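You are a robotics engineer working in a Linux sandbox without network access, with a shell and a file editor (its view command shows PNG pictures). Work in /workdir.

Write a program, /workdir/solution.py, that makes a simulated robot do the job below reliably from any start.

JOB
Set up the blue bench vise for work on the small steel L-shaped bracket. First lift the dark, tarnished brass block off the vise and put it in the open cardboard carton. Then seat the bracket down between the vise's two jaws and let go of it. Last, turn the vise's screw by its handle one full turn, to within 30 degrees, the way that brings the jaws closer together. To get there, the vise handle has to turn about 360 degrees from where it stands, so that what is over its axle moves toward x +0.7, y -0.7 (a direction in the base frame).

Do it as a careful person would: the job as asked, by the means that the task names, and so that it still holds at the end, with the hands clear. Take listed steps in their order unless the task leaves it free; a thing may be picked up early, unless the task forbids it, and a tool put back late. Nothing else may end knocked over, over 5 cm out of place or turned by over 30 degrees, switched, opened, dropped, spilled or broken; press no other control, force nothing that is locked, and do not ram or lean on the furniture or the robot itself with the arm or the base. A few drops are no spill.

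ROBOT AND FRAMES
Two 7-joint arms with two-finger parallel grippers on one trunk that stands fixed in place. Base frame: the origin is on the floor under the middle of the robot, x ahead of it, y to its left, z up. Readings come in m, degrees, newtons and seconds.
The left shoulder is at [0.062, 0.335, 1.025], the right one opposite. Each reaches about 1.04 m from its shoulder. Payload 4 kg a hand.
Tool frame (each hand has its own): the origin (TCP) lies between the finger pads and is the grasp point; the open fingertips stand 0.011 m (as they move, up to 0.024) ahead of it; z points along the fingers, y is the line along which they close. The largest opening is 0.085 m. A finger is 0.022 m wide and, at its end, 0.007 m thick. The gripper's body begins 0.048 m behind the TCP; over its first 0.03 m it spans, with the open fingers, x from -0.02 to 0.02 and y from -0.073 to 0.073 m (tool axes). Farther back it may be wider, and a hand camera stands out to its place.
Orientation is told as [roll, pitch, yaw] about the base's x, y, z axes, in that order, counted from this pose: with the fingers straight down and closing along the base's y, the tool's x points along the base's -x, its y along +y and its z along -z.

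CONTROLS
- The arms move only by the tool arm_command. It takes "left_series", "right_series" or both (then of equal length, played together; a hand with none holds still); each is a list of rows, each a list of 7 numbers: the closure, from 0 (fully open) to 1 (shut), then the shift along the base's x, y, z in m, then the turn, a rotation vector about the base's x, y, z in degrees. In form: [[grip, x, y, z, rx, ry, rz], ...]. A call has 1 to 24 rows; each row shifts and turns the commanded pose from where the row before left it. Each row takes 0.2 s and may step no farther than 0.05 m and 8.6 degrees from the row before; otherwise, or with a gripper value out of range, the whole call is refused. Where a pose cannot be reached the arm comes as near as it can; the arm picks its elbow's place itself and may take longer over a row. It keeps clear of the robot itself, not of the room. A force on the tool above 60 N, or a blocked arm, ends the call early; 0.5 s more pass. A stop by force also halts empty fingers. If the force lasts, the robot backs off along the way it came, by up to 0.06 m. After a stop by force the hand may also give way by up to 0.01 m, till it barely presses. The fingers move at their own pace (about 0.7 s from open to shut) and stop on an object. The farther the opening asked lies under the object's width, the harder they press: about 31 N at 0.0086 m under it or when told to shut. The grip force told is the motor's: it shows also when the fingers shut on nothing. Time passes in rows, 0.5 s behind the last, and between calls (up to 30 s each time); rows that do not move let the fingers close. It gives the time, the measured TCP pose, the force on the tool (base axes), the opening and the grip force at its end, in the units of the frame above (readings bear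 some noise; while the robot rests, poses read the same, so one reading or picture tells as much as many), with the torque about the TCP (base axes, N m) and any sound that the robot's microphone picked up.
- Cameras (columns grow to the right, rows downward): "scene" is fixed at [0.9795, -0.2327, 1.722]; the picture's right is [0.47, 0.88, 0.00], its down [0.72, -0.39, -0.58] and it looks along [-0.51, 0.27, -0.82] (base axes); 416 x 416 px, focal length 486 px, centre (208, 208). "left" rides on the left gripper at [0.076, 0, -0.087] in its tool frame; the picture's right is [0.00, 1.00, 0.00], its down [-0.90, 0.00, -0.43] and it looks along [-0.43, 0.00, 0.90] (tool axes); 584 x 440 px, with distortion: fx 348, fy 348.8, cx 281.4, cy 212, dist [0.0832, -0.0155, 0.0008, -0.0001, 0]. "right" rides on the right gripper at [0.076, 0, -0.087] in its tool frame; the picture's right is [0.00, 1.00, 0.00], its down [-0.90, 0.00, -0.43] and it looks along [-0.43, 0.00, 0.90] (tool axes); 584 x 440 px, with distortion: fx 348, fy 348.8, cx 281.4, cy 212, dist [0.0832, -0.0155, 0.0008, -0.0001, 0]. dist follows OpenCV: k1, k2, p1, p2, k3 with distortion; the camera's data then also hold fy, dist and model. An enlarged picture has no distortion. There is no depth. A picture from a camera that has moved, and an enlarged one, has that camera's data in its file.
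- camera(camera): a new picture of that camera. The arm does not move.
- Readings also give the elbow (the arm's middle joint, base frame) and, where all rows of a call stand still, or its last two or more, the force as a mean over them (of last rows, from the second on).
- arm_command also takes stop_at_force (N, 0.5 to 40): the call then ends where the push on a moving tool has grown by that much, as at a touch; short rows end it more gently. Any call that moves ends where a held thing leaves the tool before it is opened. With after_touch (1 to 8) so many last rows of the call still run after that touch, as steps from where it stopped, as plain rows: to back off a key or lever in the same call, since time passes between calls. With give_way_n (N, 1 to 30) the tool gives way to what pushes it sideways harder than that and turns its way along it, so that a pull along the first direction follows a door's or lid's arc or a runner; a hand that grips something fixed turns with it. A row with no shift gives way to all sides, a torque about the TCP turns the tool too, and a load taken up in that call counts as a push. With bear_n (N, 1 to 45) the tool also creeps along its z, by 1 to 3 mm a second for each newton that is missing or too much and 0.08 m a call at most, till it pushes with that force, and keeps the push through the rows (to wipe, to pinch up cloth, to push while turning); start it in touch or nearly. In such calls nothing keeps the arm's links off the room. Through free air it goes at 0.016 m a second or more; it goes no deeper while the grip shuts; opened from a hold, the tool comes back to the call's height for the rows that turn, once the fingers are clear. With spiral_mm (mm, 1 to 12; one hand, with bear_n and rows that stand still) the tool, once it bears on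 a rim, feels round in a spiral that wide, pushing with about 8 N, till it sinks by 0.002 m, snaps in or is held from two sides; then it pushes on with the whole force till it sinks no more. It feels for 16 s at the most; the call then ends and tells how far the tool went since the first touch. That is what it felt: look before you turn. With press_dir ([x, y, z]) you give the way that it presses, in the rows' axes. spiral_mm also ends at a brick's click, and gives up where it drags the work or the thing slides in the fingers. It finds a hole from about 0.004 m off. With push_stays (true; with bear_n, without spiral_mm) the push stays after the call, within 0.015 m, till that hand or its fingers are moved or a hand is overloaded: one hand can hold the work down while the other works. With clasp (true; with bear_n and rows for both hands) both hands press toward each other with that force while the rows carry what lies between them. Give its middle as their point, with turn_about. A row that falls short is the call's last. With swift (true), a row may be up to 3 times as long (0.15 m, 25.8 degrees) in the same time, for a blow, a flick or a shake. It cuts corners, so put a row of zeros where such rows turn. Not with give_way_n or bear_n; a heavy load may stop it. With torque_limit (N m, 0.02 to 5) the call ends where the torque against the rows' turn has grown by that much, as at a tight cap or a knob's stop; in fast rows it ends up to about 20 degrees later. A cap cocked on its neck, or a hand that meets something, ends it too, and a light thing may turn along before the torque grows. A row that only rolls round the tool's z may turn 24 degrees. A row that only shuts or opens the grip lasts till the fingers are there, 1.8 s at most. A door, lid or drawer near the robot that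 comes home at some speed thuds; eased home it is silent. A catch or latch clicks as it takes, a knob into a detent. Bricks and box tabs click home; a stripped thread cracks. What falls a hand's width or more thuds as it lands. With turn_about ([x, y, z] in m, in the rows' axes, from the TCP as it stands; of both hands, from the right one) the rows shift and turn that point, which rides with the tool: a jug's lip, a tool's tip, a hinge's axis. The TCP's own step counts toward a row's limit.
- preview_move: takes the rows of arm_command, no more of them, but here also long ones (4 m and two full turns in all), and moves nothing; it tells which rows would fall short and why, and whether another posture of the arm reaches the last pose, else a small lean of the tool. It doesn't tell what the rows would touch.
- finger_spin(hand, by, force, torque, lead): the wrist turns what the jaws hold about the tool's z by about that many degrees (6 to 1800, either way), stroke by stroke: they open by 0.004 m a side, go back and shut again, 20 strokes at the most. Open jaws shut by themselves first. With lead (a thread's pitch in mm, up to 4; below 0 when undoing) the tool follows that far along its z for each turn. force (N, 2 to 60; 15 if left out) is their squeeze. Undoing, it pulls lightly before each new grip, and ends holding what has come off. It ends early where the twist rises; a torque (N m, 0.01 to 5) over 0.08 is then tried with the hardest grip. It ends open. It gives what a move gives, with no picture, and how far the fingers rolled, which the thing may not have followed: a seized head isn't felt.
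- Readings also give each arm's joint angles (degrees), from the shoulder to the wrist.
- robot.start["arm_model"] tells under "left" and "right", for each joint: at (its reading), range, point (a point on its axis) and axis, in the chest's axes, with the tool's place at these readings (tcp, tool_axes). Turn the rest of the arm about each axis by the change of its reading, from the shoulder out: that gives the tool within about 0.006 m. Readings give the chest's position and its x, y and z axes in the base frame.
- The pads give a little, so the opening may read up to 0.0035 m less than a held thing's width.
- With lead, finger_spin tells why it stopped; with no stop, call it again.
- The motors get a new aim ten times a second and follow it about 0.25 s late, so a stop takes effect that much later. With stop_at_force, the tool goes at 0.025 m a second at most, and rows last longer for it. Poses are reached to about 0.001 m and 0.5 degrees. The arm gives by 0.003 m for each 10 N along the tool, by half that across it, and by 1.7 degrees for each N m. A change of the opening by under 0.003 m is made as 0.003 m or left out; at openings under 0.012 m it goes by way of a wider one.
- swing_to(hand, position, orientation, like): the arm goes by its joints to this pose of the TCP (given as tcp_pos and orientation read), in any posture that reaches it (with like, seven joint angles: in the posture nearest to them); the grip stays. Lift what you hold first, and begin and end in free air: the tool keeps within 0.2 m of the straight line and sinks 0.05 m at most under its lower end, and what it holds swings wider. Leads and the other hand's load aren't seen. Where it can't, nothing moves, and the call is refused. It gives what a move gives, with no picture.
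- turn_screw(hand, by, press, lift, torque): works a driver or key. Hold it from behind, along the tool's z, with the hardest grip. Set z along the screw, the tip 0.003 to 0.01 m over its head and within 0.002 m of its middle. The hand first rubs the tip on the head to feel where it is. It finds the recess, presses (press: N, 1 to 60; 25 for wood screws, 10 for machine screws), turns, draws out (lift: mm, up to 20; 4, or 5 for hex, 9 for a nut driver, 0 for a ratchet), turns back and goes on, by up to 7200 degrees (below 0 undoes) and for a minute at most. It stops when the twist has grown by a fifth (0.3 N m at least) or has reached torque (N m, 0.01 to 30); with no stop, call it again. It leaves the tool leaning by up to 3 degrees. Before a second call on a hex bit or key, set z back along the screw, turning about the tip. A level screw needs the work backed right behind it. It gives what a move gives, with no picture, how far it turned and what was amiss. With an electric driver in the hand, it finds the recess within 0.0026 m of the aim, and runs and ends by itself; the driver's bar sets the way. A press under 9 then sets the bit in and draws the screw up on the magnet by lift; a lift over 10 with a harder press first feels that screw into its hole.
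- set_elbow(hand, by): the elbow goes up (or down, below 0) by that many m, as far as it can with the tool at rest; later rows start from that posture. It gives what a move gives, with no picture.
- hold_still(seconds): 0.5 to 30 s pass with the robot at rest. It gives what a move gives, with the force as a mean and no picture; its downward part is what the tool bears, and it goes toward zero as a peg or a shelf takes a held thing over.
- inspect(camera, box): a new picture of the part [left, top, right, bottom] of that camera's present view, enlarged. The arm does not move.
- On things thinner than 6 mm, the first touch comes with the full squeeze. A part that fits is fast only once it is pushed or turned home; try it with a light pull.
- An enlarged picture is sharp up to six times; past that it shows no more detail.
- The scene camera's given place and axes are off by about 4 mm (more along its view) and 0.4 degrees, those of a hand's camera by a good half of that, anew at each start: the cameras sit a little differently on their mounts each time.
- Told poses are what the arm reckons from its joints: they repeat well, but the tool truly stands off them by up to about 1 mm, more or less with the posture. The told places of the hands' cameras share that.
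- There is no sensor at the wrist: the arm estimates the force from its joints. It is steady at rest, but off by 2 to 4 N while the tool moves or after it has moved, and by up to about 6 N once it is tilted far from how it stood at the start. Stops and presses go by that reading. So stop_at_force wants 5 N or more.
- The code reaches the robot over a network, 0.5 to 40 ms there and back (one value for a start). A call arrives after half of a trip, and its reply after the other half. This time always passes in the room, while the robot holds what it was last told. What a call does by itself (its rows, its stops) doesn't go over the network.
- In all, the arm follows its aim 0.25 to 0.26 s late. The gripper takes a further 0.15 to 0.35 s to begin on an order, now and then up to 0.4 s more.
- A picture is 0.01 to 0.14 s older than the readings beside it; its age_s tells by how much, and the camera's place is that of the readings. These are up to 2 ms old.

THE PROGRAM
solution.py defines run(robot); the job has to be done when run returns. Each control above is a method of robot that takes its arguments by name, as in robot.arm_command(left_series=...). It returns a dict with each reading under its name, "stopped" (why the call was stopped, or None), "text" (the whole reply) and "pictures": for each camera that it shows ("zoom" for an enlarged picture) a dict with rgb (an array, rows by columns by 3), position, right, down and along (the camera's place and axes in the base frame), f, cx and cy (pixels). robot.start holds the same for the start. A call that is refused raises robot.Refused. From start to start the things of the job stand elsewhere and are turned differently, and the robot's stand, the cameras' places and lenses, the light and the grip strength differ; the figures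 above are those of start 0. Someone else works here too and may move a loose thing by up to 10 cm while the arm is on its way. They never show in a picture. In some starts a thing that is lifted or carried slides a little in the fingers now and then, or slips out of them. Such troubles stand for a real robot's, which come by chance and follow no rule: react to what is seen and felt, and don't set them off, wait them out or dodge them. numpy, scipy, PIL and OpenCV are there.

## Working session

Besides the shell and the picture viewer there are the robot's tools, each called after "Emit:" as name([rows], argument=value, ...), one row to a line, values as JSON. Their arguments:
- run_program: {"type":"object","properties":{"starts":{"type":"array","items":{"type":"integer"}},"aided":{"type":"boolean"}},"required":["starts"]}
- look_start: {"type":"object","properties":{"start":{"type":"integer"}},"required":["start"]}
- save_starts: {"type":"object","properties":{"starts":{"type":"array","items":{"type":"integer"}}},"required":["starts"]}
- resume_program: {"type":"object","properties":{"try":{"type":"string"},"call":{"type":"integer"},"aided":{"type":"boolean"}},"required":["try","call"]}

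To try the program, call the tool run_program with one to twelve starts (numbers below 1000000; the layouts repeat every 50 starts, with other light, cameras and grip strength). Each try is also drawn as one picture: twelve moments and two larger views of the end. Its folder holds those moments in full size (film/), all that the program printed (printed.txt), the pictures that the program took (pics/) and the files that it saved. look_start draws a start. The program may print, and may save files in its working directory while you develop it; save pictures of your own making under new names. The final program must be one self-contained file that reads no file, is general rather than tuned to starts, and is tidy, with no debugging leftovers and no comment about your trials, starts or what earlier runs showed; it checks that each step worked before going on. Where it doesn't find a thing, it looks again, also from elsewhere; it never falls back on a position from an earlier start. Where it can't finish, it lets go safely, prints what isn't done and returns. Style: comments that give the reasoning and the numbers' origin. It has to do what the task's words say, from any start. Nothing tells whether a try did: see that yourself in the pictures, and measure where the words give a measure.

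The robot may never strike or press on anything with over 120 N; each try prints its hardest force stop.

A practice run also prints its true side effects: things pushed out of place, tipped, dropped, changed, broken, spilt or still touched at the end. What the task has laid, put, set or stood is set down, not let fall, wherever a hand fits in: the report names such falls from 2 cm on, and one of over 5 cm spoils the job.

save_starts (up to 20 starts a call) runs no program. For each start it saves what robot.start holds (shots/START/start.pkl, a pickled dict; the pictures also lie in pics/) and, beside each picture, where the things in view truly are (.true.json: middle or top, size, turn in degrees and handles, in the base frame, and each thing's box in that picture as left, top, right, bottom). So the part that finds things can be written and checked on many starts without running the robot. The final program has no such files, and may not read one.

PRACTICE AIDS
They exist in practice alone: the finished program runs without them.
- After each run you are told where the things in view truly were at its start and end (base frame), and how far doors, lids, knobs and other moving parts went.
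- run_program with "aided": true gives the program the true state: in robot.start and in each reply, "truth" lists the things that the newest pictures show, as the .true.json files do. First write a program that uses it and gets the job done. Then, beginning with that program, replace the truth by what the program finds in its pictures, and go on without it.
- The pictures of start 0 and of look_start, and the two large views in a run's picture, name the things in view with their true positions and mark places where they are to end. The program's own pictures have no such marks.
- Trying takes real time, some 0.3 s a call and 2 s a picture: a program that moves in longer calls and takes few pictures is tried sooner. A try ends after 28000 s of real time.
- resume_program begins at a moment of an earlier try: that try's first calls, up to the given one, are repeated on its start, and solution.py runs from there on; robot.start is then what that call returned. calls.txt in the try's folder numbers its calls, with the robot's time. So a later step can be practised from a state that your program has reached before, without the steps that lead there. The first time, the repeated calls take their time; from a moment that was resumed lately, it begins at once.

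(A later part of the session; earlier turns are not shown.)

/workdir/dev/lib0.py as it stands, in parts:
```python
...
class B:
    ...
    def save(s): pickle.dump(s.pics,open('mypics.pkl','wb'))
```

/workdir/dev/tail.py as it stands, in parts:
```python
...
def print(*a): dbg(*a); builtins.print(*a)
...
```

```bash
cd /workdir; cat src/c_see.py src/f_scene.py
```

```text
# ---------------------------------------------------------------- seeing

CIRCLE = turn(np.outer(np.arange(0, 360, 20), Z))[:, :2, 0]


class Outline:
    """Points along the edges of a shape."""

    def __init__(self, boxes, spacing):
        self.boxes = boxes
        rows = []
        for box, axis in itertools.product(boxes, range(3)):
            radius = box[6]
            core = box[:6].reshape(3, 2) + [radius, -radius]
            count = round((core[axis, 1] - core[axis, 0]) / spacing)
            along, first, second = np.roll(np.eye(3), -axis, 0)
            for i, j, k in itertools.product((0, 1), (0, 1), range(count)):
                point = (along * np.interp(k + 0.5, (0, count), core[axis])
                         + first * core[(axis + 1) % 3, i] + second * core[(axis + 2) % 3, j])
                rows.append((point, along, first * (2 * i - 1), second * (2 * j - 1), [radius] * 3))
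        rows = np.array(rows)
        # Only outer edges, which have one of the four quadrants round them filled, show reliably.
        filled = sum(inside(boxes, rows[:, 0] + 0.1 * MM * (a * rows[:, 2] + b * rows[:, 3]))
                     for a in (1, -1) for b in (1, -1))
        self.rows = rows[(filled == 1) | (rows[:, 4, 0] > 0)]

    def seen(self, view, pose):
        """The edge points (and directions, both in the shape's frame) that face the view. A rounded
        edge shows only as a contour, one radius out from the box's core."""
        points, along, first, second, radius = self.rows.transpose(1, 0, 2)
        ray = points - apply(inverse(pose), view.eye[None])
        outward = unit(np.cross(ray, along))
        outward *= np.sign((outward * (first + second)).sum(1, keepdims=True))
        contour = (ray * first).sum(1) * (ray * second).sum(1) < 0
        points = points + outward * radius
        keep = contour | (radius[:, 0] == 0)
        keep[keep] = ~hidden(view.eye, apply(pose, points[keep]), [(pose, self.boxes)])
        return points[keep], along[keep]


class View:
    """A picture with its camera, and for each edge direction the distance to the nearest edge."""
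    BINS = 12

    def __init__(self, picture, eye_error=np.zeros(3), cover=()):
        self.rgb, self.f = picture["rgb"], picture["f"]
        self.centre = np.array([picture["cx"], picture["cy"]]) - 0.5    # pixel middles are whole
        if "dist" in picture:
            def matrix(fy):
                return np.array([[self.f, 0, self.centre[0]], [0, fy, self.centre[1]], [0, 0, 1]])
            maps = cv2.initUndistortRectifyMap(
                matrix(picture["fy"]), np.array(picture["dist"]), None, matrix(self.f),
                self.rgb.shape[1::-1], cv2.CV_32FC1)
            self.rgb = cv2.remap(self.rgb, *maps, cv2.INTER_LINEAR, borderMode=cv2.BORDER_REPLICATE)
        self.eye = np.array(picture["position"]) + eye_error
        self.axes = np.array([picture["right"], picture["down"], picture["along"]])
        self.size = np.array(self.rgb.shape[1::-1])
        self.cover = list(cover)    # the solids that ride with the camera: fingers, then load
        # In logarithms an edge is as strong in the shade as in the light; the 12 damps the grain.
        self.log = cv2.GaussianBlur(np.log(self.rgb.astype(np.float32) + 12), (0, 0), 1.0)
        self.edge_distance = self._edge_distances()
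        # Warmth (red over blue), greenness and brightness.
        self.tint = self.log @ np.float32([[1, -1, 1 / 3], [0, 2, 1 / 3], [-1, -1, 1 / 3]])

    def _edge_distances(self):
        def slopes(image):
            return [cv2.Sobel(image, cv2.CV_32F, *order) / 8 for order in ((1, 0), (0, 1))]

        dx, dy = slopes(self.log)
        # Shadows and wood grain are soft: they are as steep in a blurred picture as in the sharp.
        sharp = np.hypot(dx, dy) - np.hypot(*slopes(cv2.GaussianBlur(self.log, (0, 0), 3)))
        strongest = np.hypot(dx, dy).argmax(2)[..., None]
        dx, dy, sharp = (np.take_along_axis(d, strongest, 2)[..., 0] for d in (dx, dy, sharp))
        # The camera's grain is alike in all greys, so in logarithms it grows toward the dark. Most
        # pixels show only grain, and an edge must be twice as steep.
        brightness = np.exp(self.log).mean(2)
        grain = np.quantile(np.hypot(dx, dy) * brightness, 0.3) / brightness
        scale = 1000 / np.maximum(2 * grain, 0.02)
        edges = cv2.Canny((dx * scale).astype(np.int16), (dy * scale).astype(np.int16),
                          1000, 1500, L2gradient=True) > 0
        edges &= sharp > 0.012
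        facing = np.arctan2(dy, dx) / np.pi * self.BINS
        layers = []
        for k in range(self.BINS):
            near = np.abs((facing - k + self.BINS / 2) % self.BINS - self.BINS / 2) < 1.2
            layers.append(cv2.distanceTransform((~(edges & near)).astype(np.uint8), cv2.DIST_L2, 5))
        return np.minimum(np.vstack(layers), 1000)

    def project(self, points):
        local = (points - self.eye) @ self.axes.T
        return self.centre + self.f * local[..., :2] / np.maximum(local[..., 2:], 0.01)

    def shows(self, points):
        pixels = self.project(points)
        return ((pixels > 2) & (pixels < self.size - 3)).all(-1)

    def mask(self, colour):
        return cv2.inRange(self.tint, *zip(*colour)) // 255

    def pixels(self, image, pixels):
        """The image's values at these pixels; zero outside it."""
        within = np.clip(pixels.round(), 0, self.size - 1)
        values = image[within[..., 1].astype(int), within[..., 0].astype(int)]
        return values * (np.abs(within - pixels) < 1).all(-1)

    def sample(self, image, points):
        return self.pixels(image, self.project(points))

    def ring(self, image, middles, radius):
        """The image's mean on a ring round each middle, square to the view."""
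        return self.sample(image, middles[..., None, :] + CIRCLE @ self.axes[:2] * radius).mean(-1)

    def rim(self, image, points, margin):
        """The image's mean just outside the silhouette of these points."""
        pixels = self.project(points)
        middle = pixels.mean(0)
        reach = ((pixels - middle) @ CIRCLE.T).max(0)
        reach += 1 + margin * self.f / np.linalg.norm(points[0] - self.eye)
        return self.pixels(image, middle + CIRCLE * reach[:, None]).mean()

    def blank(self, image, solids):
        """Set the image to zero where these solids show."""
        for pose, boxes in solids:
            for pixels in self.project(apply(pose, corners(boxes))).reshape(-1, 8, 2):
                cv2.fillConvexPoly(image, cv2.convexHull(pixels.round().astype(np.int32)), 0)
        return image

    def support(self, points, along, poses, tolerance):
        """For each pose and edge point, how well it falls on a picture edge of its direction, and
        whether it is in the picture. The tolerance is in m, but never finer than the pixels."""
        world = apply(poses, points)
        pixels = self.project(world)
        middle = len(poses) // 2
        step = self.project(apply(poses[middle], points + along * MM)) - pixels[middle]
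        layer = np.round(np.arctan2(step[:, 0], -step[:, 1]) / np.pi * self.BINS) % self.BINS
        within = ((pixels >= 0) & (pixels <= self.size - 1)).all(-1)
        pixels[..., 1] += layer * self.size[1]
        off = cv2.remap(self.edge_distance, pixels.astype(np.float32), None, cv2.INTER_LINEAR)
        spread = np.hypot(0.8, tolerance * self.f / np.linalg.norm(world[middle, 0] - self.eye))
        return within * np.exp(-0.5 * (off / spread) ** 2), within


def match(outline, view, poses, tolerance, others=(), least=0.5):
    """The share of the outline that the view bears out, for poses that are much alike. What other
    solids hide doesn't count; but at least a given share should show, since a few lucky points
    prove nothing."""
    pose = poses[len(poses) // 2]
    points, along = outline.seen(view, pose)
    free = ~hidden(view.eye, apply(pose, points), others)
    if not free.any():
        return np.zeros(len(poses))
    # An edge counts by its length in the picture.
    sight = unit(points - apply(inverse(pose), view.eye[None]))
    lengths = np.linalg.norm(np.cross(along, sight), axis=1)
    found, expected = view.support(points[free], along[free], poses, tolerance)
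    return found @ lengths[free] / np.maximum(expected @ lengths[free], least * lengths.sum())


def refine(outline, view, pose, slides, spins, coarse, others=()):
    """Climb to the best match, sliding along and turning about the given axes (base frame), with a
    tolerance that halves from coarse to 0.3 mm."""
    lever = np.linalg.norm(outline.rows[:, 0], axis=1).mean()
    moves = grid(*[(-1, 0, 1)] * (len(slides) + len(spins)))
    slide = moves[:, :len(slides)] @ np.reshape(slides, (-1, 3))
    spin = np.degrees(moves[:, len(slides):] @ np.reshape(spins, (-1, 3)) / lever)
    stay = len(moves) // 2
    for tolerance in np.geomspace(coarse, 0.3 * MM, 1 + round(np.log2(coarse / 0.3 / MM))):
        for _ in range(10):
            poses = shift(slide * tolerance * 0.7) @ turned(pose, spin * tolerance * 0.7)
            scores = match(outline, view, poses, tolerance, others)
            if scores.max() <= scores[stay] + 1e-3:
                break
            pose = poses[scores.argmax()]
    return pose


def mount_error(view, tool):
    """How far a hand camera truly sits from its told place, in the tool's axes, judged by where it
    shows the open pads. Their edges (mm): the grey side strip's four, and the rubber's far two."""
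    ends = np.array([((11.7, 43.7, -27.4), (11.7, 43.7, 6.6)), ((11.7, 49, -27.4), (11.7, 49, 6.6)),
                     ((11.7, 43.7, -27.4), (11.7, 49, -27.4)), ((11.7, 43.7, 6.6), (11.7, 49, 6.6)),
                     ((-10.3, 42.5, -27.4), (-10.3, 42.5, 7)), ((-7, 42.5, 10), (9, 42.5, 10))])
    ends = np.vstack([ends, ends * [1, -1, 1]]) * MM
    points = np.linspace(ends[:, 0], ends[:, 1], 17)[1::2].reshape(-1, 3)
    along = np.tile(unit(ends[:, 1] - ends[:, 0]), (8, 1))
    offset = np.zeros(3)
    for step, tolerance in ((1.2 * MM, 0.8 * MM), (0.2 * MM, 0.2 * MM)):
        offsets = offset + grid(*[np.arange(-7, 8) * step] * 3)
        found, _ = view.support(points, along, tool @ shift(offsets), tolerance)
        offset = offsets[found.sum(1).argmax()]
    return -offset


# ---------------------------------------------------------------- the scene

BENCH_HEIGHT = 0.89    # to begin the search with; the vise's fit then measures it
WOOD = np.array([0.68, 0.16, 4.75])    # the bench's tint in neutral light
# Ranges of tint relative to the bench's, so that the light and the camera's cast cancel out.
BROWN = (-0.22, 0.3), (-0.15, 0.14), (-9, 9)
STEEL_BLUE = (-1.5, -0.8), (-0.2, 0.2), (-9, 9)
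OLIVE = (-0.5, 0.4), (0.18, 0.55), (-9, 9)
SILVER = (-0.85, -0.4), (-0.25, 0.02), (-0.4, 9)
BLACK = (-0.8, -0.35), (-0.3, 0), (-9, -0.45)


def badness(sighting):
    """To sort sightings (score, pose) by."""
    return -sighting[0]


class Thing:
    """A thing's shape and colour, the step of the search for it, the score that no look-alike
    reaches, the ways it can lie (rotation vectors; rest_costs for those it may be laid in), the
    turns that leave it the same, and where it was last seen."""

    def __init__(self, name, boxes, colour=None, step=None, sure=None, rests=(0 * Z,),
                 rest_costs=(), same=(), holds=()):
        self.name, self.boxes, self.colour = name, boxes, colour
        self.step, self.sure, self.holds = step, sure, holds
        self.rests, self.rest_costs = turn(rests), np.array(rest_costs, float)
        self.same = turn([0 * Z, *same])
        self.corners = corners(boxes)
        self.size = np.linalg.norm(np.ptp(self.corners, axis=0))
        self.outline = Outline(boxes, self.size / 25)
        self.skin, self.normals = skin(boxes, self.size / 12)
        self.pose = None
        self.upset = False    # after a mishap it may lean on something, or lie on the carton's rim
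        self.laid = None      # the pose in which the hand has left it

    def leans(self):
        """Ways of leaning, 20 degrees apart on a golden-angle spiral, without those that look the
        same as another."""
        k = np.arange(100)
        leans = (turn(np.outer(np.degrees(np.arccos(1 - (k + 0.5) / 50)), X))
                 @ turn(np.outer(137.5 * k, Z)))
        return leans[((leans[:, None] @ self.same)[..., 2, :3] @ [1, 2, 3]).argmax(1) == 0]

    def lowest(self, poses):
        return apply(poses, self.corners)[..., 2].min(-1)

    def tops(self, view, pose):
        """Points of the upward faces that the view shows. Only these have the thing's own colour:
        the others lie in shade, or mirror the bench."""
        points = self.skin[self.normals @ pose[2, :3] > 0.5]
        return points[~hidden(view.eye, apply(pose, points), [(pose, self.boxes)])]

    def standing(self, poses, floor=0.0):
        return shift(np.multiply.outer(floor - self.lowest(poses), Z)) @ poses

    def apart(self, a, b):
        """How far the corners lie apart between two poses, at the most."""
        spans = apply(a @ self.same, self.corners) - apply(b, self.corners)
        return np.linalg.norm(spans, axis=-1).max(-1).min()

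    def settle(self, pose):
        """Of the poses that look the same, keep the most upright, then the nearest to the last."""
        poses = pose @ self.same
        turning = 0 if self.pose is None else detour(self.pose, poses)
        self.pose = poses[np.argmax(poses[:, 2, 2] + 0.5 * poses[:, 2, 0] - 0.1 * turning)]


class Clutter:
    """How high anything else on the bench may stand. A line of sight that ends on bare wood has
    passed through empty air, and nothing here overhangs empty air by much."""
    CELL = 6 * MM
    LEVELS = np.array([4, 15, 30, 45, 65, 90, 120, 160, 200, 250]) * MM

    def __init__(self, frame):
        self.frame = frame @ shift([-1.0, -0.02, 0])
        self.cells = apply(self.frame, grid(np.arange(240) * self.CELL, np.arange(95) * self.CELL,
                                            self.LEVELS))
        self.unknown = np.ones(len(self.cells), bool)
        self.heights = np.zeros((240, 95), np.float32)

    def update(self, view, solids):
        # Closing the mask passes over paint spots and screw heads.
        width = 1 + 2 * round(0.008 * view.f / (view.eye[2] - self.frame[2, 3]))
        bare = cv2.morphologyEx(view.mask(BROWN), cv2.MORPH_CLOSE, np.ones((width, width)))
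        clear = self.unknown & (view.sample(bare, self.cells) > 0)
        clear[clear] = ~hidden(view.eye, self.cells[clear], solids)
        self.unknown &= ~clear
        count = np.cumprod(self.unknown.reshape(-1, len(self.LEVELS)), 1).sum(1)
        heights = np.r_[0, self.LEVELS[1:], self.LEVELS[-1]][count]
        # The solids are planned round exactly, so they don't count here.
        floor = self.cells[::len(self.LEVELS)]
        for pose, boxes in solids:
            heights[inside(boxes + np.array([-10, 10, -10, 10, -200, 200, 0]) * MM,
                           apply(inverse(pose), floor))] = 0
        self.heights = cv2.dilate(heights.reshape(240, 95).astype(np.float32), np.ones((3, 3)))

    def cost(self, points):
        """It levels off under FEASIBLE, as the heights are only upper bounds."""
        local = apply(inverse(self.frame), points).astype(np.float32)
        heights = cv2.remap(self.heights, local[..., 1] / self.CELL, local[..., 0] / self.CELL,
                            cv2.INTER_LINEAR)
        depth = np.minimum(heights - local[..., 2], heights / 2).max(1)
        return 4 * np.tanh(np.maximum(depth, 0) / 0.02)


class Scene:
    """What the cameras have shown."""

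    def __init__(self, arms):
        self.arms = arms
        self.vise = Thing("vise", np.vstack([VISE_BODY, VISE_SLIDE]), STEEL_BLUE, 10 * MM, 0.44)
        self.crank = Thing("crank", CRANK)
        self.carton = Thing("carton", CARTON, BROWN, 10 * MM, 0.58, same=[180 * Z])
        flips = [180 * unit(v) for v in (X, Z, X + Z, X - Z)]
        self.block = Thing("block", BLOCK, OLIVE, 6 * MM, 0.55, [0 * X, 90 * X], [0],
                           [90 * Y, 180 * Y, 270 * Y, *flips], BLOCK_HOLDS)
        self.bracket = Thing("bracket", BRACKET, SILVER, 3 * MM, 0.72, [0 * X, -90 * Y, -135 * X],
                             [0, 1.5], [180 * unit(Y + Z)], BRACKET_HOLDS)
        self.in_carton = Site(self.carton, CARTON_FLOOR * Z, (0.04, 0.02), 6, CARTON_TOP)
        self.in_vise = Site(self.vise, BEAM_TOP * Z, (0.006, 0.012), 20, JAW_TOP - BEAM_TOP)
        self.clutter = Clutter(np.eye(4))
        self.wood = {}       # the bench's tint in each camera
        self.view = None     # the newest whole picture

    def solids(self, without=None):
        things = [self.vise, self.crank, self.carton, self.block, self.bracket]
        return [(t.pose, t.boxes) for t in things if t is not without and t.pose is not None]

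    def bench(self, afterwards=None):
        """The bench between the vise and the carton, behind the front of the vise's base plate."""
        along = (inverse(self.vise.pose) @ self.carton.pose)[0, 3]
        room = max(abs(along) / 2, 0.1), 0.09
        return Site(self.vise, (along / 2, 0.11, 0), room, 45, 0, afterwards)

    def lies_in(self, thing, site):
        """On the site's floor; in the vise also flat on a face, within 10 degrees."""
        pose = inverse(site.frame()) @ thing.pose
        floor = (0.055, 0.035) if site is self.in_carton else (0.015, 0.015)
        return ((np.abs(pose[:2, 3]) < floor).all() and abs(thing.lowest(pose)) < 8 * MM
                and (site is self.in_carton or np.abs(pose[2, :3]).max() > 0.985))

    def places_to_search(self, thing):
        """For the vise all round the front; for the rest along the bench that it stands on."""
        if thing is self.vise:
            return [shift([0.5, y, BENCH_HEIGHT]) for y in (0, -0.35, 0.35)]
        return [self.vise.pose @ shift([along, 0.12, 0]) for along in (0, -0.25, -0.5)]

    def look(self, camera, box=None):
        """A new picture, with tints relative to the bench's where enough of the bench shows."""
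        view = self.arms.view(camera, box)
        woody = (np.abs(view.tint - WOOD) < [0.33, 0.2, 1]).all(2)
        if box is None and woody.mean() > 0.12:
            self.wood[camera] = np.median(view.tint[woody], axis=0)
        view.tint -= self.wood.get(camera, WOOD)
        if box is None:
            self.view = view
        return view

    def map_clutter(self):
        if self.vise.pose is not None:
            load = self.arms.load
            self.clutter.update(self.view, self.solids(load and load.thing))

    def floors(self, thing):
        """Points that the thing might stand on."""
        def level(frame, x0, x1, y0, y1, z):
            xs, ys = np.arange(x0, x1, thing.step), np.arange(y0, y1, thing.step)
            return apply(frame, grid(xs, ys, [z]))

        if thing is self.vise:
            return level(np.eye(4), -0.3, 1.2, -1.1, 1.1, BENCH_HEIGHT)
        vise = self.vise.pose
        spots = [level(vise, -0.9, 0.11, -0.04, 0.4, 0)]
        if thing.holds:
            spots += [level(vise, -0.05, 0.05, -0.05, 0.05, JAW_TOP),
                      level(vise, -0.03, 0.031, 0.055, 0.1, PILLAR_TOP),
                      level(vise, -0.015, 0.016, -0.085, 0.02, BEAM_TOP),
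                      level(vise, -0.055, 0.056, -0.01, 0.11, PLATE_TOP)]
            if self.carton.pose is not None:
                spots += [level(self.carton.pose, -0.06, 0.06, -0.04, 0.04, z)
                          for z in (CARTON_FLOOR, CARTON_TOP)[:1 + thing.upset]]
        return np.vstack(spots)

    def others(self, thing):
        """The solids that can hide the thing or be in its way."""
        return [] if thing is self.vise else self.solids(thing)

    def foreign(self, thing, view):
        """Where the picture shows neither wood nor a known solid. The bracket has little of that
        round it, unlike the shiny parts of tools, which resemble it. The other things have no such
        doubles, so for them this is empty."""
        image = (1 - view.mask(BROWN)) * (thing is self.bracket)
        return view.blank(image, self.others(thing) + view.cover)

    def score(self, thing, view, pose, least=0.8):
        """From 0 to 1: edges on the outline, the thing's colour within, nothing foreign around."""
        others = self.others(thing) + view.cover
        edges = match(thing.outline, view, pose[None], 0.6 * MM, others, least)[0]
        tops = apply(pose, thing.tops(view, pose))
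        tops = tops[view.shows(tops) & ~hidden(view.eye, tops, others)]
        within = view.sample(view.mask(thing.colour), tops).sum() / max(len(tops), 1)
        around = view.rim(self.foreign(thing, view), apply(pose, thing.corners), 3 * MM)
        return edges * min(1, 0.2 + 1.3 * within) * np.clip(1.3 - 1.6 * around, 0, 1)

    def credit(self, thing, pose):
        """The vise's own steel resembles the bracket. So a sighting up there counts less, unless
        the hand has left the bracket in that very place."""
        raised = thing is self.bracket and thing.lowest(pose) > self.vise.pose[2, 3] + 0.04
        expected = thing.laid is not None and distance(pose, thing.laid) < 15 * MM
        return 0.85 if raised and not expected else 1

    def candidates(self, thing, view, rests):
        """Rough poses, best first: these ways of lying, on spots that have the thing's colour."""
        coloured, others = view.mask(thing.colour), self.others(thing) + view.cover
        spots = self.floors(thing)
        middles = spots + Z * np.ptp(thing.corners[:, 2]) * 0.4
        within = np.maximum(*(view.ring(coloured, middles, r * thing.size) for r in (0.15, 0.3)))
        alone = 1 - view.ring(self.foreign(thing, view), middles, 0.6 * thing.size)
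        order = np.argsort(-np.minimum(0.6 + within, 1) * alone)
        order = order[within[order] > 0.15]
        order = order[~hidden(view.eye, middles[order], others if thing.holds else [])][:4500]
        spots, weights = spots[order], np.minimum(0.3 + alone[order], 1)
        # Spots in one tile are seen from about the same side, so the same edges show.
        tiles = np.unique((unit(spots - view.eye) * 4).round(), axis=0, return_inverse=True)[1]
        found = []
        for tile, rest, yaw in itertools.product(np.unique(tiles), rests, range(0, 360, 10)):
            poses = shift(spots[tiles == tile]) @ thing.standing(turn(Z * yaw) @ rest)
            scores = match(thing.outline, view, poses, thing.step * 0.4, least=0.8)
            tops = view.sample(coloured, apply(poses, thing.tops(view, poses[len(poses) // 2])))
            scores *= 0.6 + 0.4 * tops.sum(1) / max(tops.shape[1], 1)
            scores *= weights[tiles == tile]
            found += [(scores[i], poses[i]) for i in np.argsort(scores)[-12:]]
        return [pose for _, pose in sorted(found, key=lambda pair: -pair[0])[:1500]]

    def search(self, thing, view, leaning=False):
        """The likeliest poses in a view, with their scores, best first."""
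        others = self.others(thing) + view.cover
        # Only the vise rules a place out; a loose thing may not be where it was last seen.
        fixed = [(self.vise.pose, self.vise.boxes)] if thing is not self.vise else []

        def clearance(pose, solids):
            return gap(thing.boxes, pose[None], solids)[0]

        def refined(pose):
            slides, spins = [X, Y, Z] if thing is self.vise else [X, Y], [Z]
            if leaning:    # a move along the line of sight shows least, so it takes longer steps
                sight = unit(place_of(pose) - view.eye)
                slides, spins = [*view.axes[:2], 2 * sight], [X, Y, Z]
            return refine(thing.outline, view, pose, slides, spins, thing.step * 0.4, others)

        def rank(sighting):    # of two that match about as well, trust the one that hasn't moved
            stayed = thing.pose is not None and thing.apart(sighting[1], thing.pose) < 4 * MM
            return badness(sighting) * (1.1 if stayed else 1)

        guesses = []
        for pose in self.candidates(thing, view, thing.leans() if leaning else thing.rests):
            if (len(guesses) < 48 and all(thing.apart(pose, g) > 1.5 * thing.step for g in guesses)
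                    and clearance(pose, fixed) > -4 * MM - thing.step):
                guesses.append(pose)
        poses = [pose for pose in map(refined, guesses) if clearance(pose, fixed) > -4 * MM]
        # A leaning thing has to touch something. With three more freedoms it also fits better by
        # chance, so its shortfall from a perfect match counts about threefold.
        if leaning:
            poses = [pose for pose in poses if clearance(pose, others) < 4 * MM]
        power = 3 if leaning else 1
        return sorted(((self.score(thing, view, pose) ** power * self.credit(thing, pose), pose)
                       for pose in poses), key=rank)

    def look_closer(self, thing, camera, score, pose):
        """Enlarge a sighting that shows small. An upset thing that matches poorly lying flat may
        be leaning."""
        view = self.view
        span = thing.size * view.f / np.linalg.norm(place_of(pose) - view.eye)
        sightings = [(score, pose)]
        if span < 130:
            half = max(0.9 * span, 35)
            middle = np.clip(view.project(place_of(pose)), half, view.size - half)
            box = np.r_[middle - half, middle + half].round().astype(int)
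            view = self.look(camera, box.tolist())
            sightings = self.search(thing, view)[:1] or [(0, pose)]
        if thing.upset and camera in SIDES and sightings[0][0] < 0.8:
            sightings += self.search(thing, view, leaning=True)[:1]
        return min(sightings, key=badness)

    def find(self, thing, camera):
        """Look for the thing in a new picture, at up to four likely places. What the scene camera
        finds is only a lead for the hands' cameras, and need be less sure."""
        tried, best = [], (0, None)
        for score, pose in self.search(thing, self.look(camera)):
            if best[0] > thing.sure or len(tried) == 4 or score < 0.2:
                break
            if all(distance(pose, other) > thing.size for other in tried):
                tried.append(pose)
                best = min(best, self.look_closer(thing, camera, score, pose), key=badness)
        found = best[0] > thing.sure * (1 if camera in SIDES else 0.75)
        if found:
            self.place(thing, best[1])
        self.map_clutter()
        return found

    def place(self, thing, pose):
        if thing is self.vise:
            if thing.pose is None:
                self.clutter = Clutter(pose)
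            self.crank.pose = crank_poses(pose, 0)
        thing.settle(pose)

    def confirm(self, thing):
        """Touch up the place of a thing of which the newest picture shows only a part. It is still
        there if it matches passably, and nowhere else better."""
        view = self.view
        pose = refine(thing.outline, view, thing.pose, [X, Y], [], 2 * MM,
                      self.others(thing) + view.cover)
        rivals = [score for score, p in self.search(thing, view) if thing.apart(p, pose) > 8 * MM]
        there = self.score(thing, view, pose, 0.5) > max([0.35, *rivals])
        if there:
            self.place(thing, pose)
        return there

    def find_crank(self, camera, expected, doubt):
        """The crank's angle within doubt of the expected one, or None if it doesn't show. The bar
        is alike at both ends; the black knob tells them apart."""
        view, vise, crank = self.look(camera), self.vise.pose, self.crank
        others, axle = self.others(crank) + view.cover, vise[:3, 1]
        black, knob = view.mask(BLACK), KNOB + np.outer(np.arange(-10, 21, 5) * MM, Y)

        def score(pose, tolerance):
            return (match(crank.outline, view, pose[None], tolerance, others)[0]
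                    * (0.6 + 0.4 * view.sample(black, apply(pose, knob)).mean()))

        poses = sorted(crank_poses(vise, expected + np.arange(-doubt, doubt, 4.0)),
                       key=lambda pose: -score(pose, 3 * MM))
        # Sliding across the view takes up the error of the vise's place.
        pose = max((refine(crank.outline, view, pose, view.axes[:2], [axle], 2 * MM, others)
                    for pose in poses[:10]), key=lambda pose: score(pose, 0.6 * MM))
        if score(pose, 0.6 * MM) < 0.3:
            return None
        angle = expected + rotvec_between(crank_poses(vise, expected), pose) @ axle
        crank.pose = crank_poses(vise, angle)
        return angle
```

View /workdir/runs/015_start173/film.png

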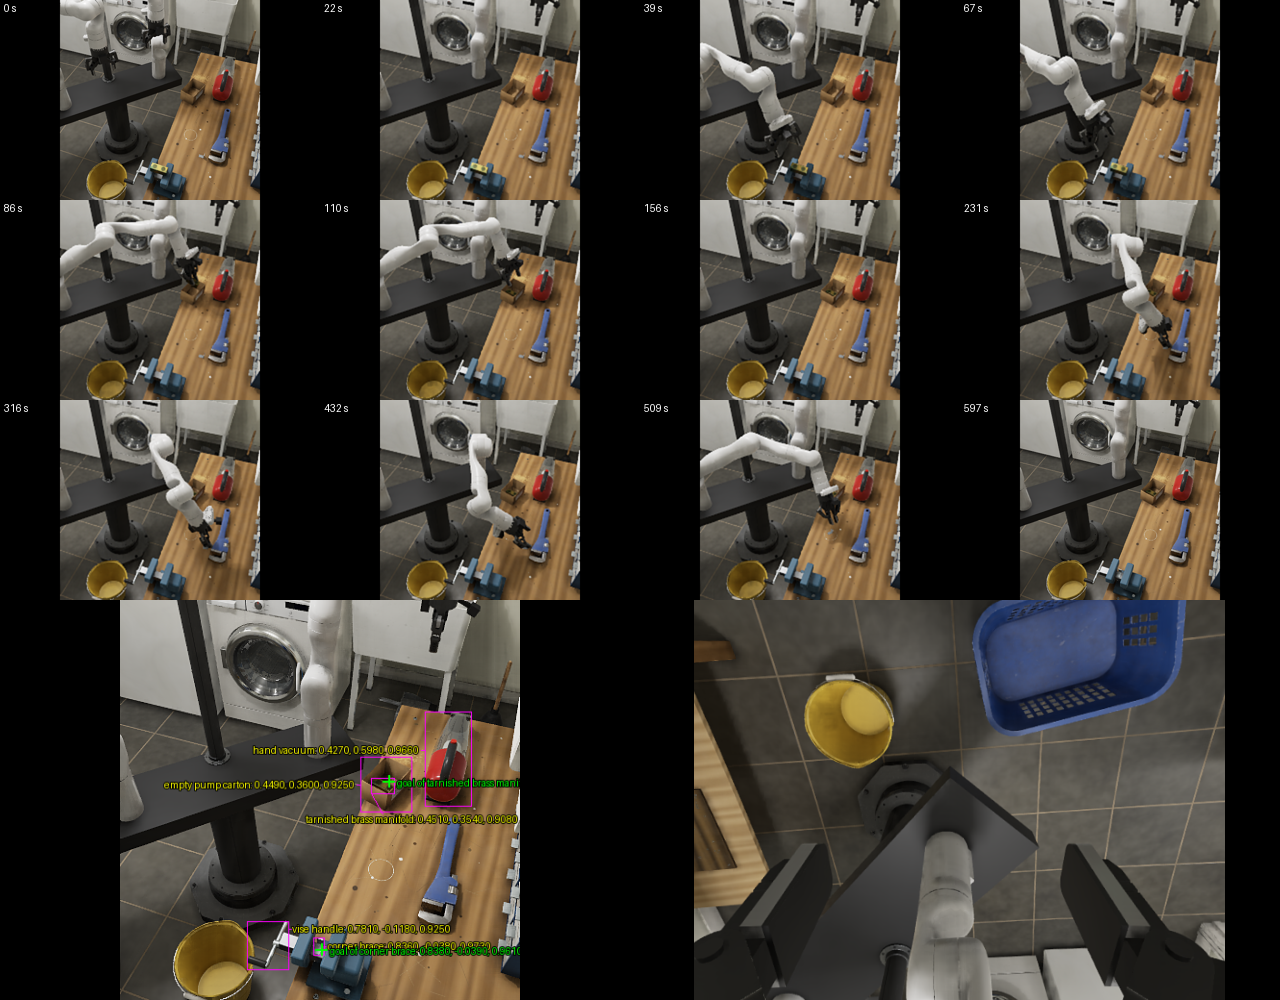

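```bash
cd /workdir; sed -n 80,135p runs/015_start173/calls.txt | cut -c1-200; cat runs/015_start173/printed.txt | tail -20; cat dev/tail.py
```

```text
80 274.8 s arm_command
81 275.5 s arm_command
82 278.5 s arm_command
83 280.9 s arm_command
84 282.8 s arm_command
85 282.9 s camera
86 286.1 s inspect
87 316.1 s preview_move
88 321.5 s arm_command
89 323.4 s arm_command
90 323.4 s camera
91 328.9 s inspect
92 332.2 s arm_command
93 332.9 s arm_command
94 335.9 s arm_command
95 338.3 s arm_command
96 339.8 s arm_command
97 339.8 s camera
98 345.0 s inspect
99 375.1 s preview_move
100 378.0 s arm_command
101 378.1 s camera
102 384.4 s inspect
103 387.9 s arm_command
104 388.7 s arm_command
105 392.1 s arm_command
106 394.7 s arm_command
107 396.1 s arm_command
108 396.1 s camera
109 402.1 s inspect
110 432.1 s preview_move
111 437.5 s arm_command
112 439.8 s arm_command
113 442.2 s swing_to
114 442.4 s preview_move
115 447.9 s arm_command
116 452.6 s arm_command
117 452.7 s camera
118 458.1 s inspect
119 461.0 s arm_command
120 461.9 s arm_command
121 465.1 s arm_command
122 466.2 s arm_command
123 469.1 s arm_command
124 469.2 s preview_move
125 471.6 s arm_command
126 471.6 s camera
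127 474.0 s arm_command
128 476.7 s arm_command
129 479.1 s arm_command
130 480.3 s arm_command
131 483.2 s arm_command
132 484.7 s arm_command
133 484.8 s camera
134 488.1 s inspect
135 498.0 s preview_move
Trying again: the bracket does not lie as it seemed to.
Trying again: the hand met something on its way to the bracket.
Trying again: the hand met something on its way to the bracket.
Trying again: the hand met something on its way to the bracket.
Trying again: the hand met something on its way to the bracket.
Done: the block is in the carton, the bracket in the vise, and the screw turned.
END real 1708s cpu 365s calls 178 pictures 50 robot 596.6s elbow 1.15 force 16


# ================================================================ DEBUG TAIL (practice only)
import pickle, time, traceback, builtins
np.set_printoptions(suppress=True, linewidth=200, precision=1)
LOG, DBG, JOB, MATCHES, SCORES = [], [], [], [], []
def dbg(*a): DBG.append(' '.join(map(str, a)))
def print(*a): dbg(*a); builtins.print(*a)
NAMES = {'tarnished brass manifold': 'block', 'empty pump carton': 'carton', 'corner brace': 'bracket', 'vise jaws': 'vise', 'vise handle': 'crank'}
def true_pose(name, t):
    if name == 'vise': return shift([*t['top'][:2], 0.89]) @ turn(Z * t['yaw'])
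    if name == 'carton': return shift([*t['centre'][:2], 0.89]) @ turn(Z * t['yaw'])
    if name == 'block': return shift(t['centre']) @ turn(Z * (t['yaw'] - 90))
    if name == 'bracket': return shift([*t['centre'][:2], t['foot_top_z'][0] + 0.0125]) @ turn(Z * (t['yaw'] + 180))
class Spy:
    def __init__(s, robot): s.r = robot; s.start = robot.start; s.Refused = robot.Refused; s.truth = {}; s.n = 0; s.shown = set(); s.elbow = 9; s.force = 0; s.note(robot.start)
    def note(s, reply):
        t = reply.get('truth')
        if t and 'pictures' in reply and reply['pictures']: s.shown = set()
        for x in (t['things'] if isinstance(t, dict) else t or []):
            if x['name'] in NAMES: s.truth[NAMES[x['name']]] = x; s.shown.add(NAMES[x['name']])
    def __getattr__(s, name):
        def call(**kw):
            r = getattr(s.r, name)(**kw); s.n += 1
            if name != 'preview_move': s.note(r)
            if name == 'arm_command':
                h = 'left' if 'left_series' in kw else 'right'; rows = kw[h + '_series']
                extra = [k for k in r if 'reach' in k or 'sound' in k or 'heard' in k or 'micro' in k]
                s.elbow = min(s.elbow, r[h + '_elbow'][2]); s.force = max(s.force, np.linalg.norm(r[h + '_wrist_force']))
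                dbg(f"   #{s.n} {h[0]} n{len(rows)} g{rows[0][0]:.2f} {'S%d' % kw['stop_at_force'] if 'stop_at_force' in kw else ''} t{r['time']} p{np.array(r[h+'_tcp_pos'])/MM} w{r[h+'_gripper_width']/MM:.1f} F{np.array(r[h+'_wrist_force'])} q{np.round(r[h+'_joint angles']).astype(int)} e{r[h+'_elbow'][2]:.2f}", (r['stopped'] or '')[:90], [(k, r[k]) for k in extra] or '')
            if name == 'swing_to': dbg(f'   #{s.n} swing', r['time'], np.round(r[kw['hand'] + '_joint angles']), r[kw['hand'] + '_tcp_pos'], r['stopped'])
            if name == 'preview_move' and 'fall short' in r['text']: dbg('   preview:', [str(v)[-170:] for k, v in r.items() if 'fall short' in k])
            return r
        return call
def wrap(cls, name, after):
    f = getattr(cls, name)
    def g(self, *a, **k):
        t0 = time.process_time(); r = f(self, *a, **k); o = after(self, r, time.process_time() - t0, *a, **k)
        return r if o is None else o[0]
    setattr(cls, name, g)
real_match = match
def match(*a, **k):
    r = real_match(*a, **k); MATCHES.append(r.max()); del MATCHES[:-10]; return r
def err(sc, th, pose):
    t = sc.arms.robot.truth.get(th.name)
    if t is None or th.name == 'crank': return f'at {place_of(pose) / MM} up {pose[2, :3]}'
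    P = true_pose(th.name, t) @ th.same; k = np.argmin(np.linalg.norm(rotvec_between(P, pose), axis=1))
    return f"err {(place_of(pose) - place_of(P[k])) / MM} {rotvec_between(P[k], pose)} tilt{t.get('tilt')} up {pose[2, :3]}"
def after_look(sc, v, dt, camera, box=None):
    spy, load = sc.arms.robot, sc.arms.load
    LOG.append(dict(n=spy.n, camera=camera, box=box, eye=v.eye, axes=v.axes, fingers=v.cover, wood=sc.wood.get(camera, WOOD), truth=dict(spy.truth), shown=set(spy.shown), asked=[], found={},
                    held=load and load.thing.name, grasp=load and load.grasp, poses={t.name: t.pose for t in (sc.vise, sc.crank, sc.carton, sc.block, sc.bracket)}))
    v.entry = LOG[-1]
def after_search(sc, r, dt, th, v, *a, **k):
    v.entry['asked'].append(th.name); v.entry['found'][th.name] = r[:3]
    dbg(f"  search {th.name} in #{v.entry['n']} {v.entry['camera']}{' zoom' if v.entry['box'] else ''}{' LEAN' if k.get('leaning') else ''} {dt:.1f}s", *([f'{r[0][0]:.2f}', err(sc, th, r[0][1])] if r else ['nothing']))
def off_truth(sc, th):
    P = true_pose(th.name, sc.arms.robot.truth[th.name]) @ th.same
    return distance(P[0], th.pose), np.linalg.norm(rotvec_between(P, th.pose), axis=1).min()
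def after_find(sc, r, dt, th, camera):
    spy = sc.arms.robot
    if not spy.truth:
        if not r: dbg('  not found', th.name, camera)
        return
    shown = th.name in sc.view.entry['shown']
    level = th.name in spy.truth and (spy.truth[th.name].get('tilt') or 0) < 3
    d, a = off_truth(sc, th) if r and th.name in spy.truth else (0, 0)
    wrong = r and level and (d > (0.04 if camera == 'scene' else 0.007) or (a > 12 and camera != 'scene'))
    if wrong: print(f'  !!WRONG {th.name} {camera} #{spy.n} {d/MM:.0f} mm {a:.0f} deg')
    if not r: (print if shown else dbg)(f'  {"!!MISSED" if shown else "not found"} {th.name} {camera} #{spy.n}')
def desc(m, V):
    z = (inverse(V) @ m.tool)[:3, 2]
    return f'{m.side[0]} w{m.hold.width/MM:.0f} c{m.cost:.1f} lean{angle_between(z,-Z):.0f}@{np.degrees(np.arctan2(z[1],z[0])):.0f} tilt{np.degrees(np.arccos(min(1,np.abs((m.tool@inverse(m.grasp))[2,:3]).max()))):.0f} deep{(fingertip(m.hold.width) - apply(inverse(m.grasp), m.hold.points)[:, 2].min())/MM:.0f}'
wrap(Scene, 'look', after_look); wrap(Scene, 'search', after_search); wrap(Scene, 'find', after_find)
wrap(Scene, 'score', lambda s, r, dt, *a: SCORES.append(r))
wrap(Scene, 'confirm', lambda s, r, dt, th: dbg(f'  confirm {th.name} {r} {SCORES[-1]:.2f}', err(s, th, th.pose)))
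wrap(Planner, 'best_transfer', lambda p, r, dt, *a, **k: dbg(f'  plan {dt:.0f}s', list(k), *[desc(m, p.scene.vise.pose) + ' |' for m in r]))
wrap(Planner, 'best_placing', lambda p, r, dt, *a: dbg(f'  placing {dt:.0f}s', desc(r, p.scene.vise.pose), f'detour {detour(p.arms.pose(r.side), r.raised()):.2f}'))
wrap(Planner, 'best_cranking', lambda p, r, dt, *a: dbg(f'  cranking {r[1]} c{r[0]:.1f} z', r[2][:3, 2] * 10))
wrap(Scene, 'find_crank', lambda s, r, dt, *a: LOG[-1]['asked'].append('crank') or dbg(f'  crank {max(MATCHES):.2f} {dt:.0f}s lean {angle_between(LOG[-1]["axes"][2], -Z):.0f} at', r and round(r, 1), 'true', s.arms.robot.truth.get('crank', {}).get('now')))
def before_set_down(j, r, dt, side):
    load = j.arms.load
    if load: dbg(f'  in hand', load.thing.name, err(j.scene, load.thing, load.thing.pose))
wrap(Job, 'check_site', before_set_down)
wrap(Job, 'advance', lambda j, r, dt, side, goal, *a: dbg(f'  advance short {distance(j.arms.pose(side), goal)/MM:.1f}'))
wrap(Job, 'pick_up', lambda j, r, dt, *a: dbg(f'  picked w{j.arms.width(j.arms.active)/MM:.1f}'))
wrap(Job, '__init__', lambda j, r, dt, *a: JOB.append(j))
real_run = run
def run(robot):
    spy = Spy(robot); t0 = time.time()
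    try: real_run(spy)
    except Exception: print(traceback.format_exc())
    pickle.dump(LOG, open('log.pkl', 'wb')); cv2.imwrite('clutter_map.png', (JOB[0].scene.clutter.heights.T[::-1] * 1000).astype(np.uint8))
    print(f'END real {time.time() - t0:.0f}s cpu {time.process_time():.0f}s calls {spy.n} pictures {len(LOG)} robot {JOB[0].arms.readings["time"]}s elbow {spy.elbow:.2f} force {spy.force:.0f}')
    open('debug.txt', 'w').write('\n'.join(DBG) + '\n')
```

```bash
cd /workdir; python -c "
from PIL import Image
import glob
fs=['079_left','086_left','094_left','101_left','115_left','128_left']
W=Image.new('RGB',(584*3,440*2))
for i,f in enumerate(fs):
    W.paste(Image.open(f'runs/015_start173/pics/{f}.png'),(584*(i%3),440*(i//3)))
W.save('dev/m.png')"
```

```text
(no output)
```

View /workdir/dev/m.png

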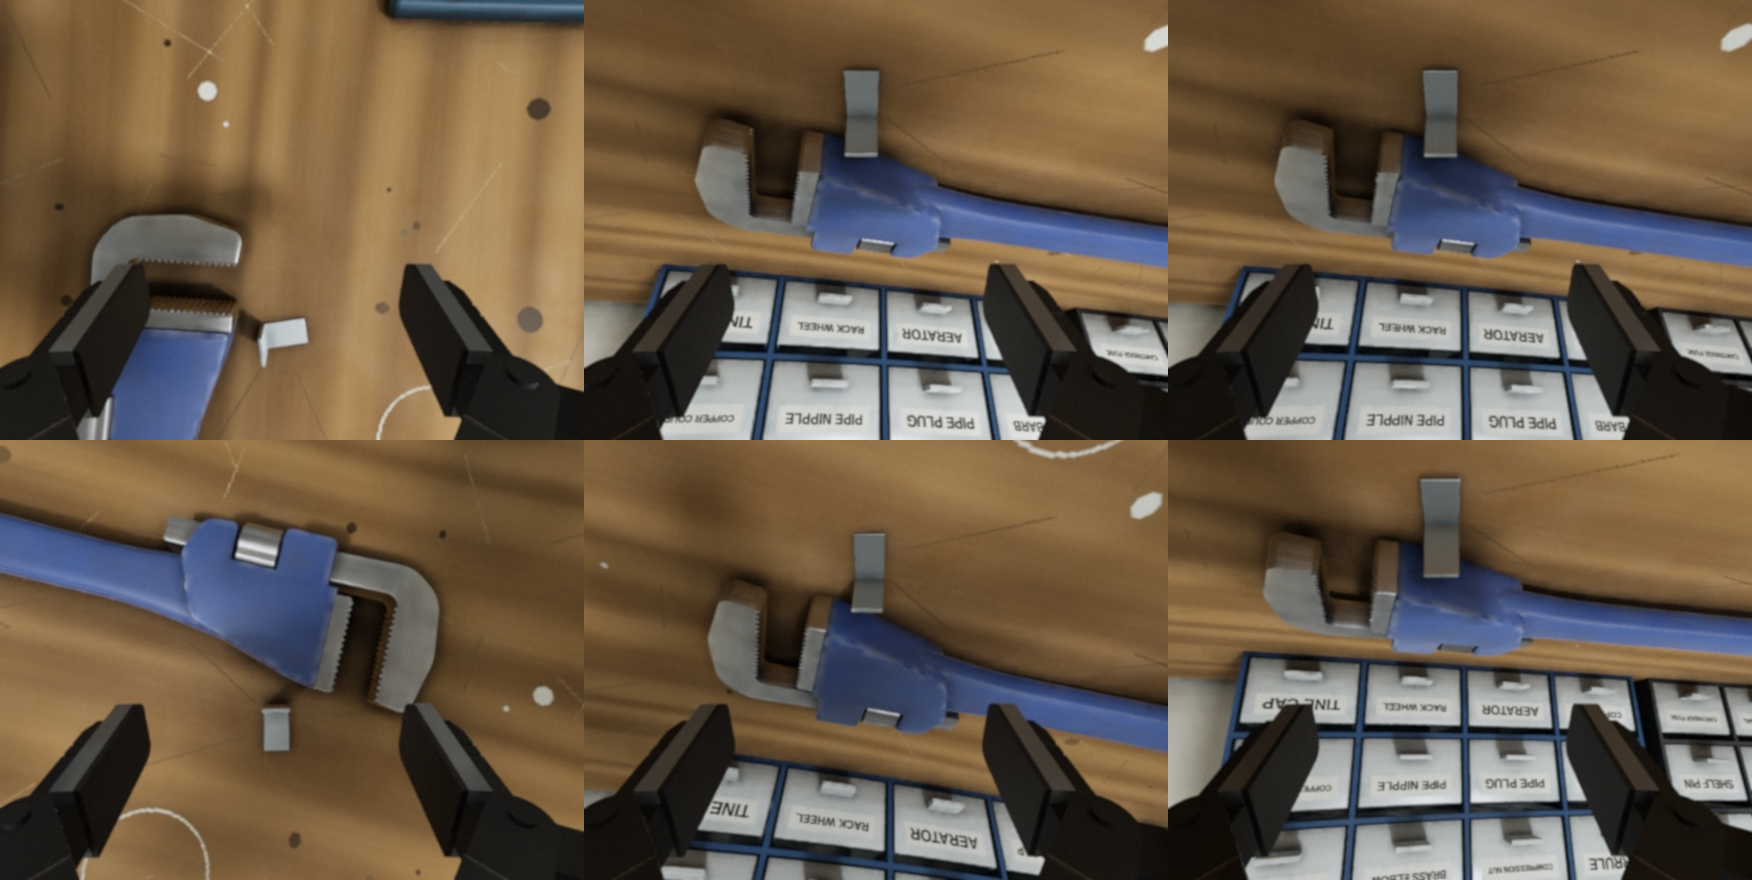

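```bash
cd /workdir; python -c "
import cv2, numpy as np, pickle
m=cv2.imread('runs/015_start173/clutter_map.png',0)
print(m.shape)
c=cv2.applyColorMap(np.clip(m.astype(int)*3,0,255).astype(np.uint8),cv2.COLORMAP_JET)
cv2.imwrite('dev/m.png',cv2.resize(c,None,fx=6,fy=6,interpolation=cv2.INTER_NEAREST))
L=pickle.load(open('runs/015_start173/log.pkl','rb'))
e=[x for x in L if x['n']==66][0]
V=e['poses']['vise']; B=e['poses']['bracket']
b=(np.linalg.inv(V)@B)[:3,3]; print(b, ((b[0]+1)/0.006, 94-(b[1]+0.02)/0.006))
i,j=int(round(94-(b[1]+0.02)/0.006)),int(round((b[0]+1)/0.006))
np.set_printoptions(linewidth=200)
print(m[i-14:i+5,j-10:j+11])
print(e['truth'].keys())
"; cat runs/015_start173/pics/086_left.json | head -30; ls runs/015_start173/pics | grep true | head -3
```

```text
(95, 240)
[-0.24181029  0.15351649  0.0125    ] (np.float64(126.3649513297936), np.float64(65.08058460707862))
[[65 65 65 65 65 65 65 65 65 65 65 65  0  0  0  0  0  0  0  0  0]
 [65 65 65 65 65 65 65 65 65 65 65 65  0  0  0  0  0  0  0  0  0]
 [65 65 65 65 65 65 65 65 65 65 65 65  0  0  0  0  0  0  0  0  0]
 [ 0  0  0 65 65 65 65 90 90 90 90  0  0  0  0  0  0  0  0  0  0]
 [ 0  0  0  0  0  0 65 90 90 90 90  0  0  0  0  0  0  0  0  0  0]
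 [ 0  0  0  0  0  0  0 90 90 90 90  0  0  0  0  0  0  0  0  0  0]
 [ 0  0  0  0  0  0  0  0  0  0  0  0  0  0  0  0  0  0  0  0  0]
 [ 0  0  0  0  0  0  0  0  0  0  0  0  0  0  0  0  0  0  0  0  0]
 [ 0  0  0  0  0  0  0  0  0  0  0  0  0  0  0  0  0  0  0  0  0]
 [ 0  0  0  0  0  0  0  0  0  0  0  0  0  0  0  0  0  0  0  0  0]
 [ 0  0  0  0  0  0  0  0  0  0  0  0  0  0  0  0  0  0  0  0  0]
 [ 0  0  0  0  0  0  0  0  0  0  0  0  0  0  0  0  0  0  0  0  0]
 [ 0  0  0  0  0  0  0  0  0  0  0  0  0  0  0  0  0  0  0  0  0]
 [ 0  0  0  0  0  0  0  0  0  0  0  0  0  0  0  0  0  0  0  0  0]
 [ 0  0  0  0  0  0  0  0  0  0  0  0  0  0  0  0  0  0  0  0  0]
 [ 0  0  0  0  0  0  0  0  0  0  0  0  0  0  0  0  0  0  0  0  0]
 [ 0  0  0  0  0  0  0  0  0  0  0  0  0  0  0  0  0  0  0  0  0]
 [ 0  0  0  0  0  0  0  0  0  0  0  0  0  0  0  0  0  0  0  0  0]
 [ 0  0  0  0  0  0  0  0  0  0  0  0  0  0  0  0  0  0  0  0  0]]
dict_keys(['block', 'carton', 'bracket', 'vise', 'crank'])
{"position": [0.7229, 0.1507, 1.0136], "right": [-0.8613, 0.508, -0.0149], "down": [0.2541, 0.4557, 0.8531], "along": [0.4401, 0.7309, -0.5215], "f": 348.0, "cx": 281.4, "cy": 212.0, "fy": 348.8, "dist": [0.0832, -0.0155, 0.0008, -0.0001, 0], "model": "radial", "age_s": 0.026}
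```

View /workdir/dev/m.png

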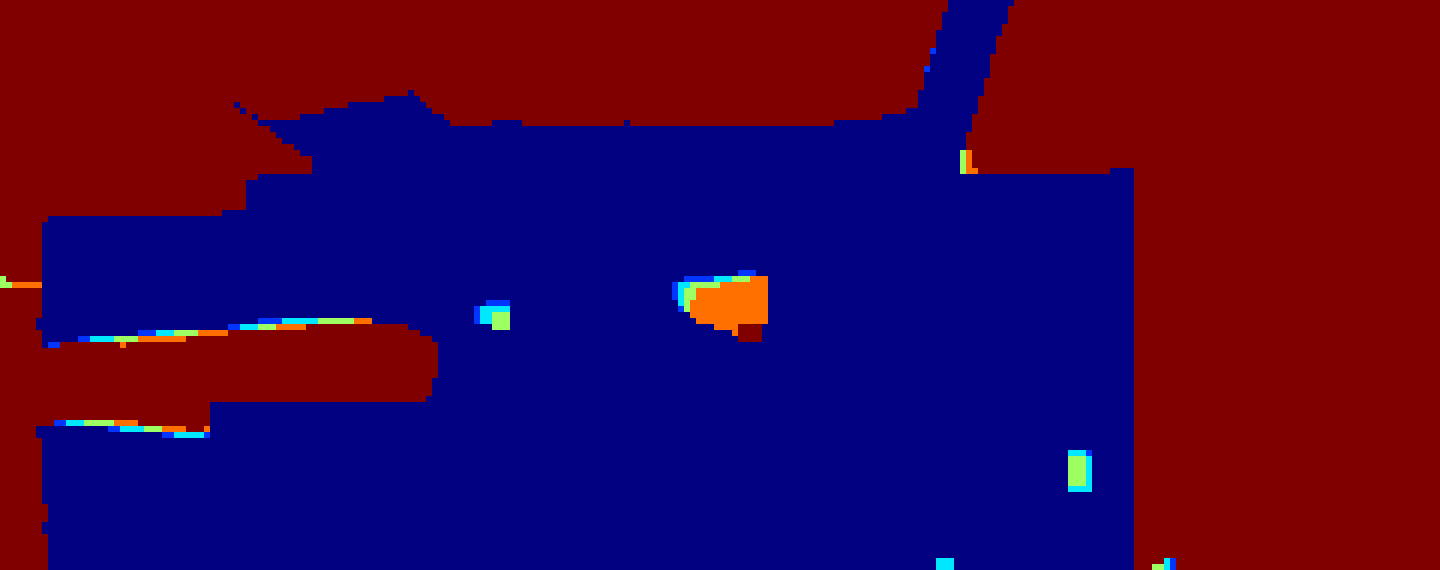

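```bash
cd /workdir; cat dev/t_show.py; ls dev; cat dev/ed.py
```

```text
# t_show.py NAME run/n ...   (n = call number in debug.txt)
import sys,glob
for f in sorted(glob.glob('src/*.py'))+['dev/tools.py','dev/data.py']: exec(open(f).read())
ims=[]
for spec in sys.argv[1:]:
    run,n,*name=spec.split('/')
    e=[e for e in looks('runs/'+run) if e['n']==int(n)][0]
    v=view_of(e); sc=scene_of(e); items=[]
    for nm in name:
        th=getattr(sc,nm)
        if e['found'].get(nm): items.append((th.outline,e['found'][nm][0][1],sc.others(th)+v.cover))
        elif th.pose is not None: items.append((th.outline,th.pose,sc.others(th)+v.cover))
    ims.append(label(show(v,items,584/v.size[0],bool(os.environ.get('E'))),spec))
sheet(ims,min(3,len(ims)),'dev/m.png')
b_plan.py
both.sh
build.sh
col.py
col2.py
data.py
ed.py
fing.py
fing2.py
fitcarton.py
fitvise.py
g_ov.py
kin0.py
lib0.py
m.png
m0.png
m1.png
m18.png
m2.png
m_block.png
m_bracket.png
m_carton.png
m_vise.png
mont.py
mv0.py
noise.py
ov.py
summ.py
summ2.py
t_ccol.py
t_cedge.py
t_crank.py
t_dbg.py
t_find.py
t_hand.py
t_kin.py
t_knob.py
t_lean.py
t_parts.py
t_plan.py
t_search.py
t_show.py
t_smoke.py
tail.py
tools.py
v_ov.py
def sub(f,a,b):
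    f='/workdir/'+f; s=open(f).read(); assert s.count(a)==1,(f,a,s.count(a)); open(f,'w').write(s.replace(a,b))
def between(f,a,b,new):
    f='/workdir/'+f; s=open(f).read(); i=s.index(a); j=s.index(b,i) if b else len(s); open(f,'w').write(s[:i]+new+s[j:])
```

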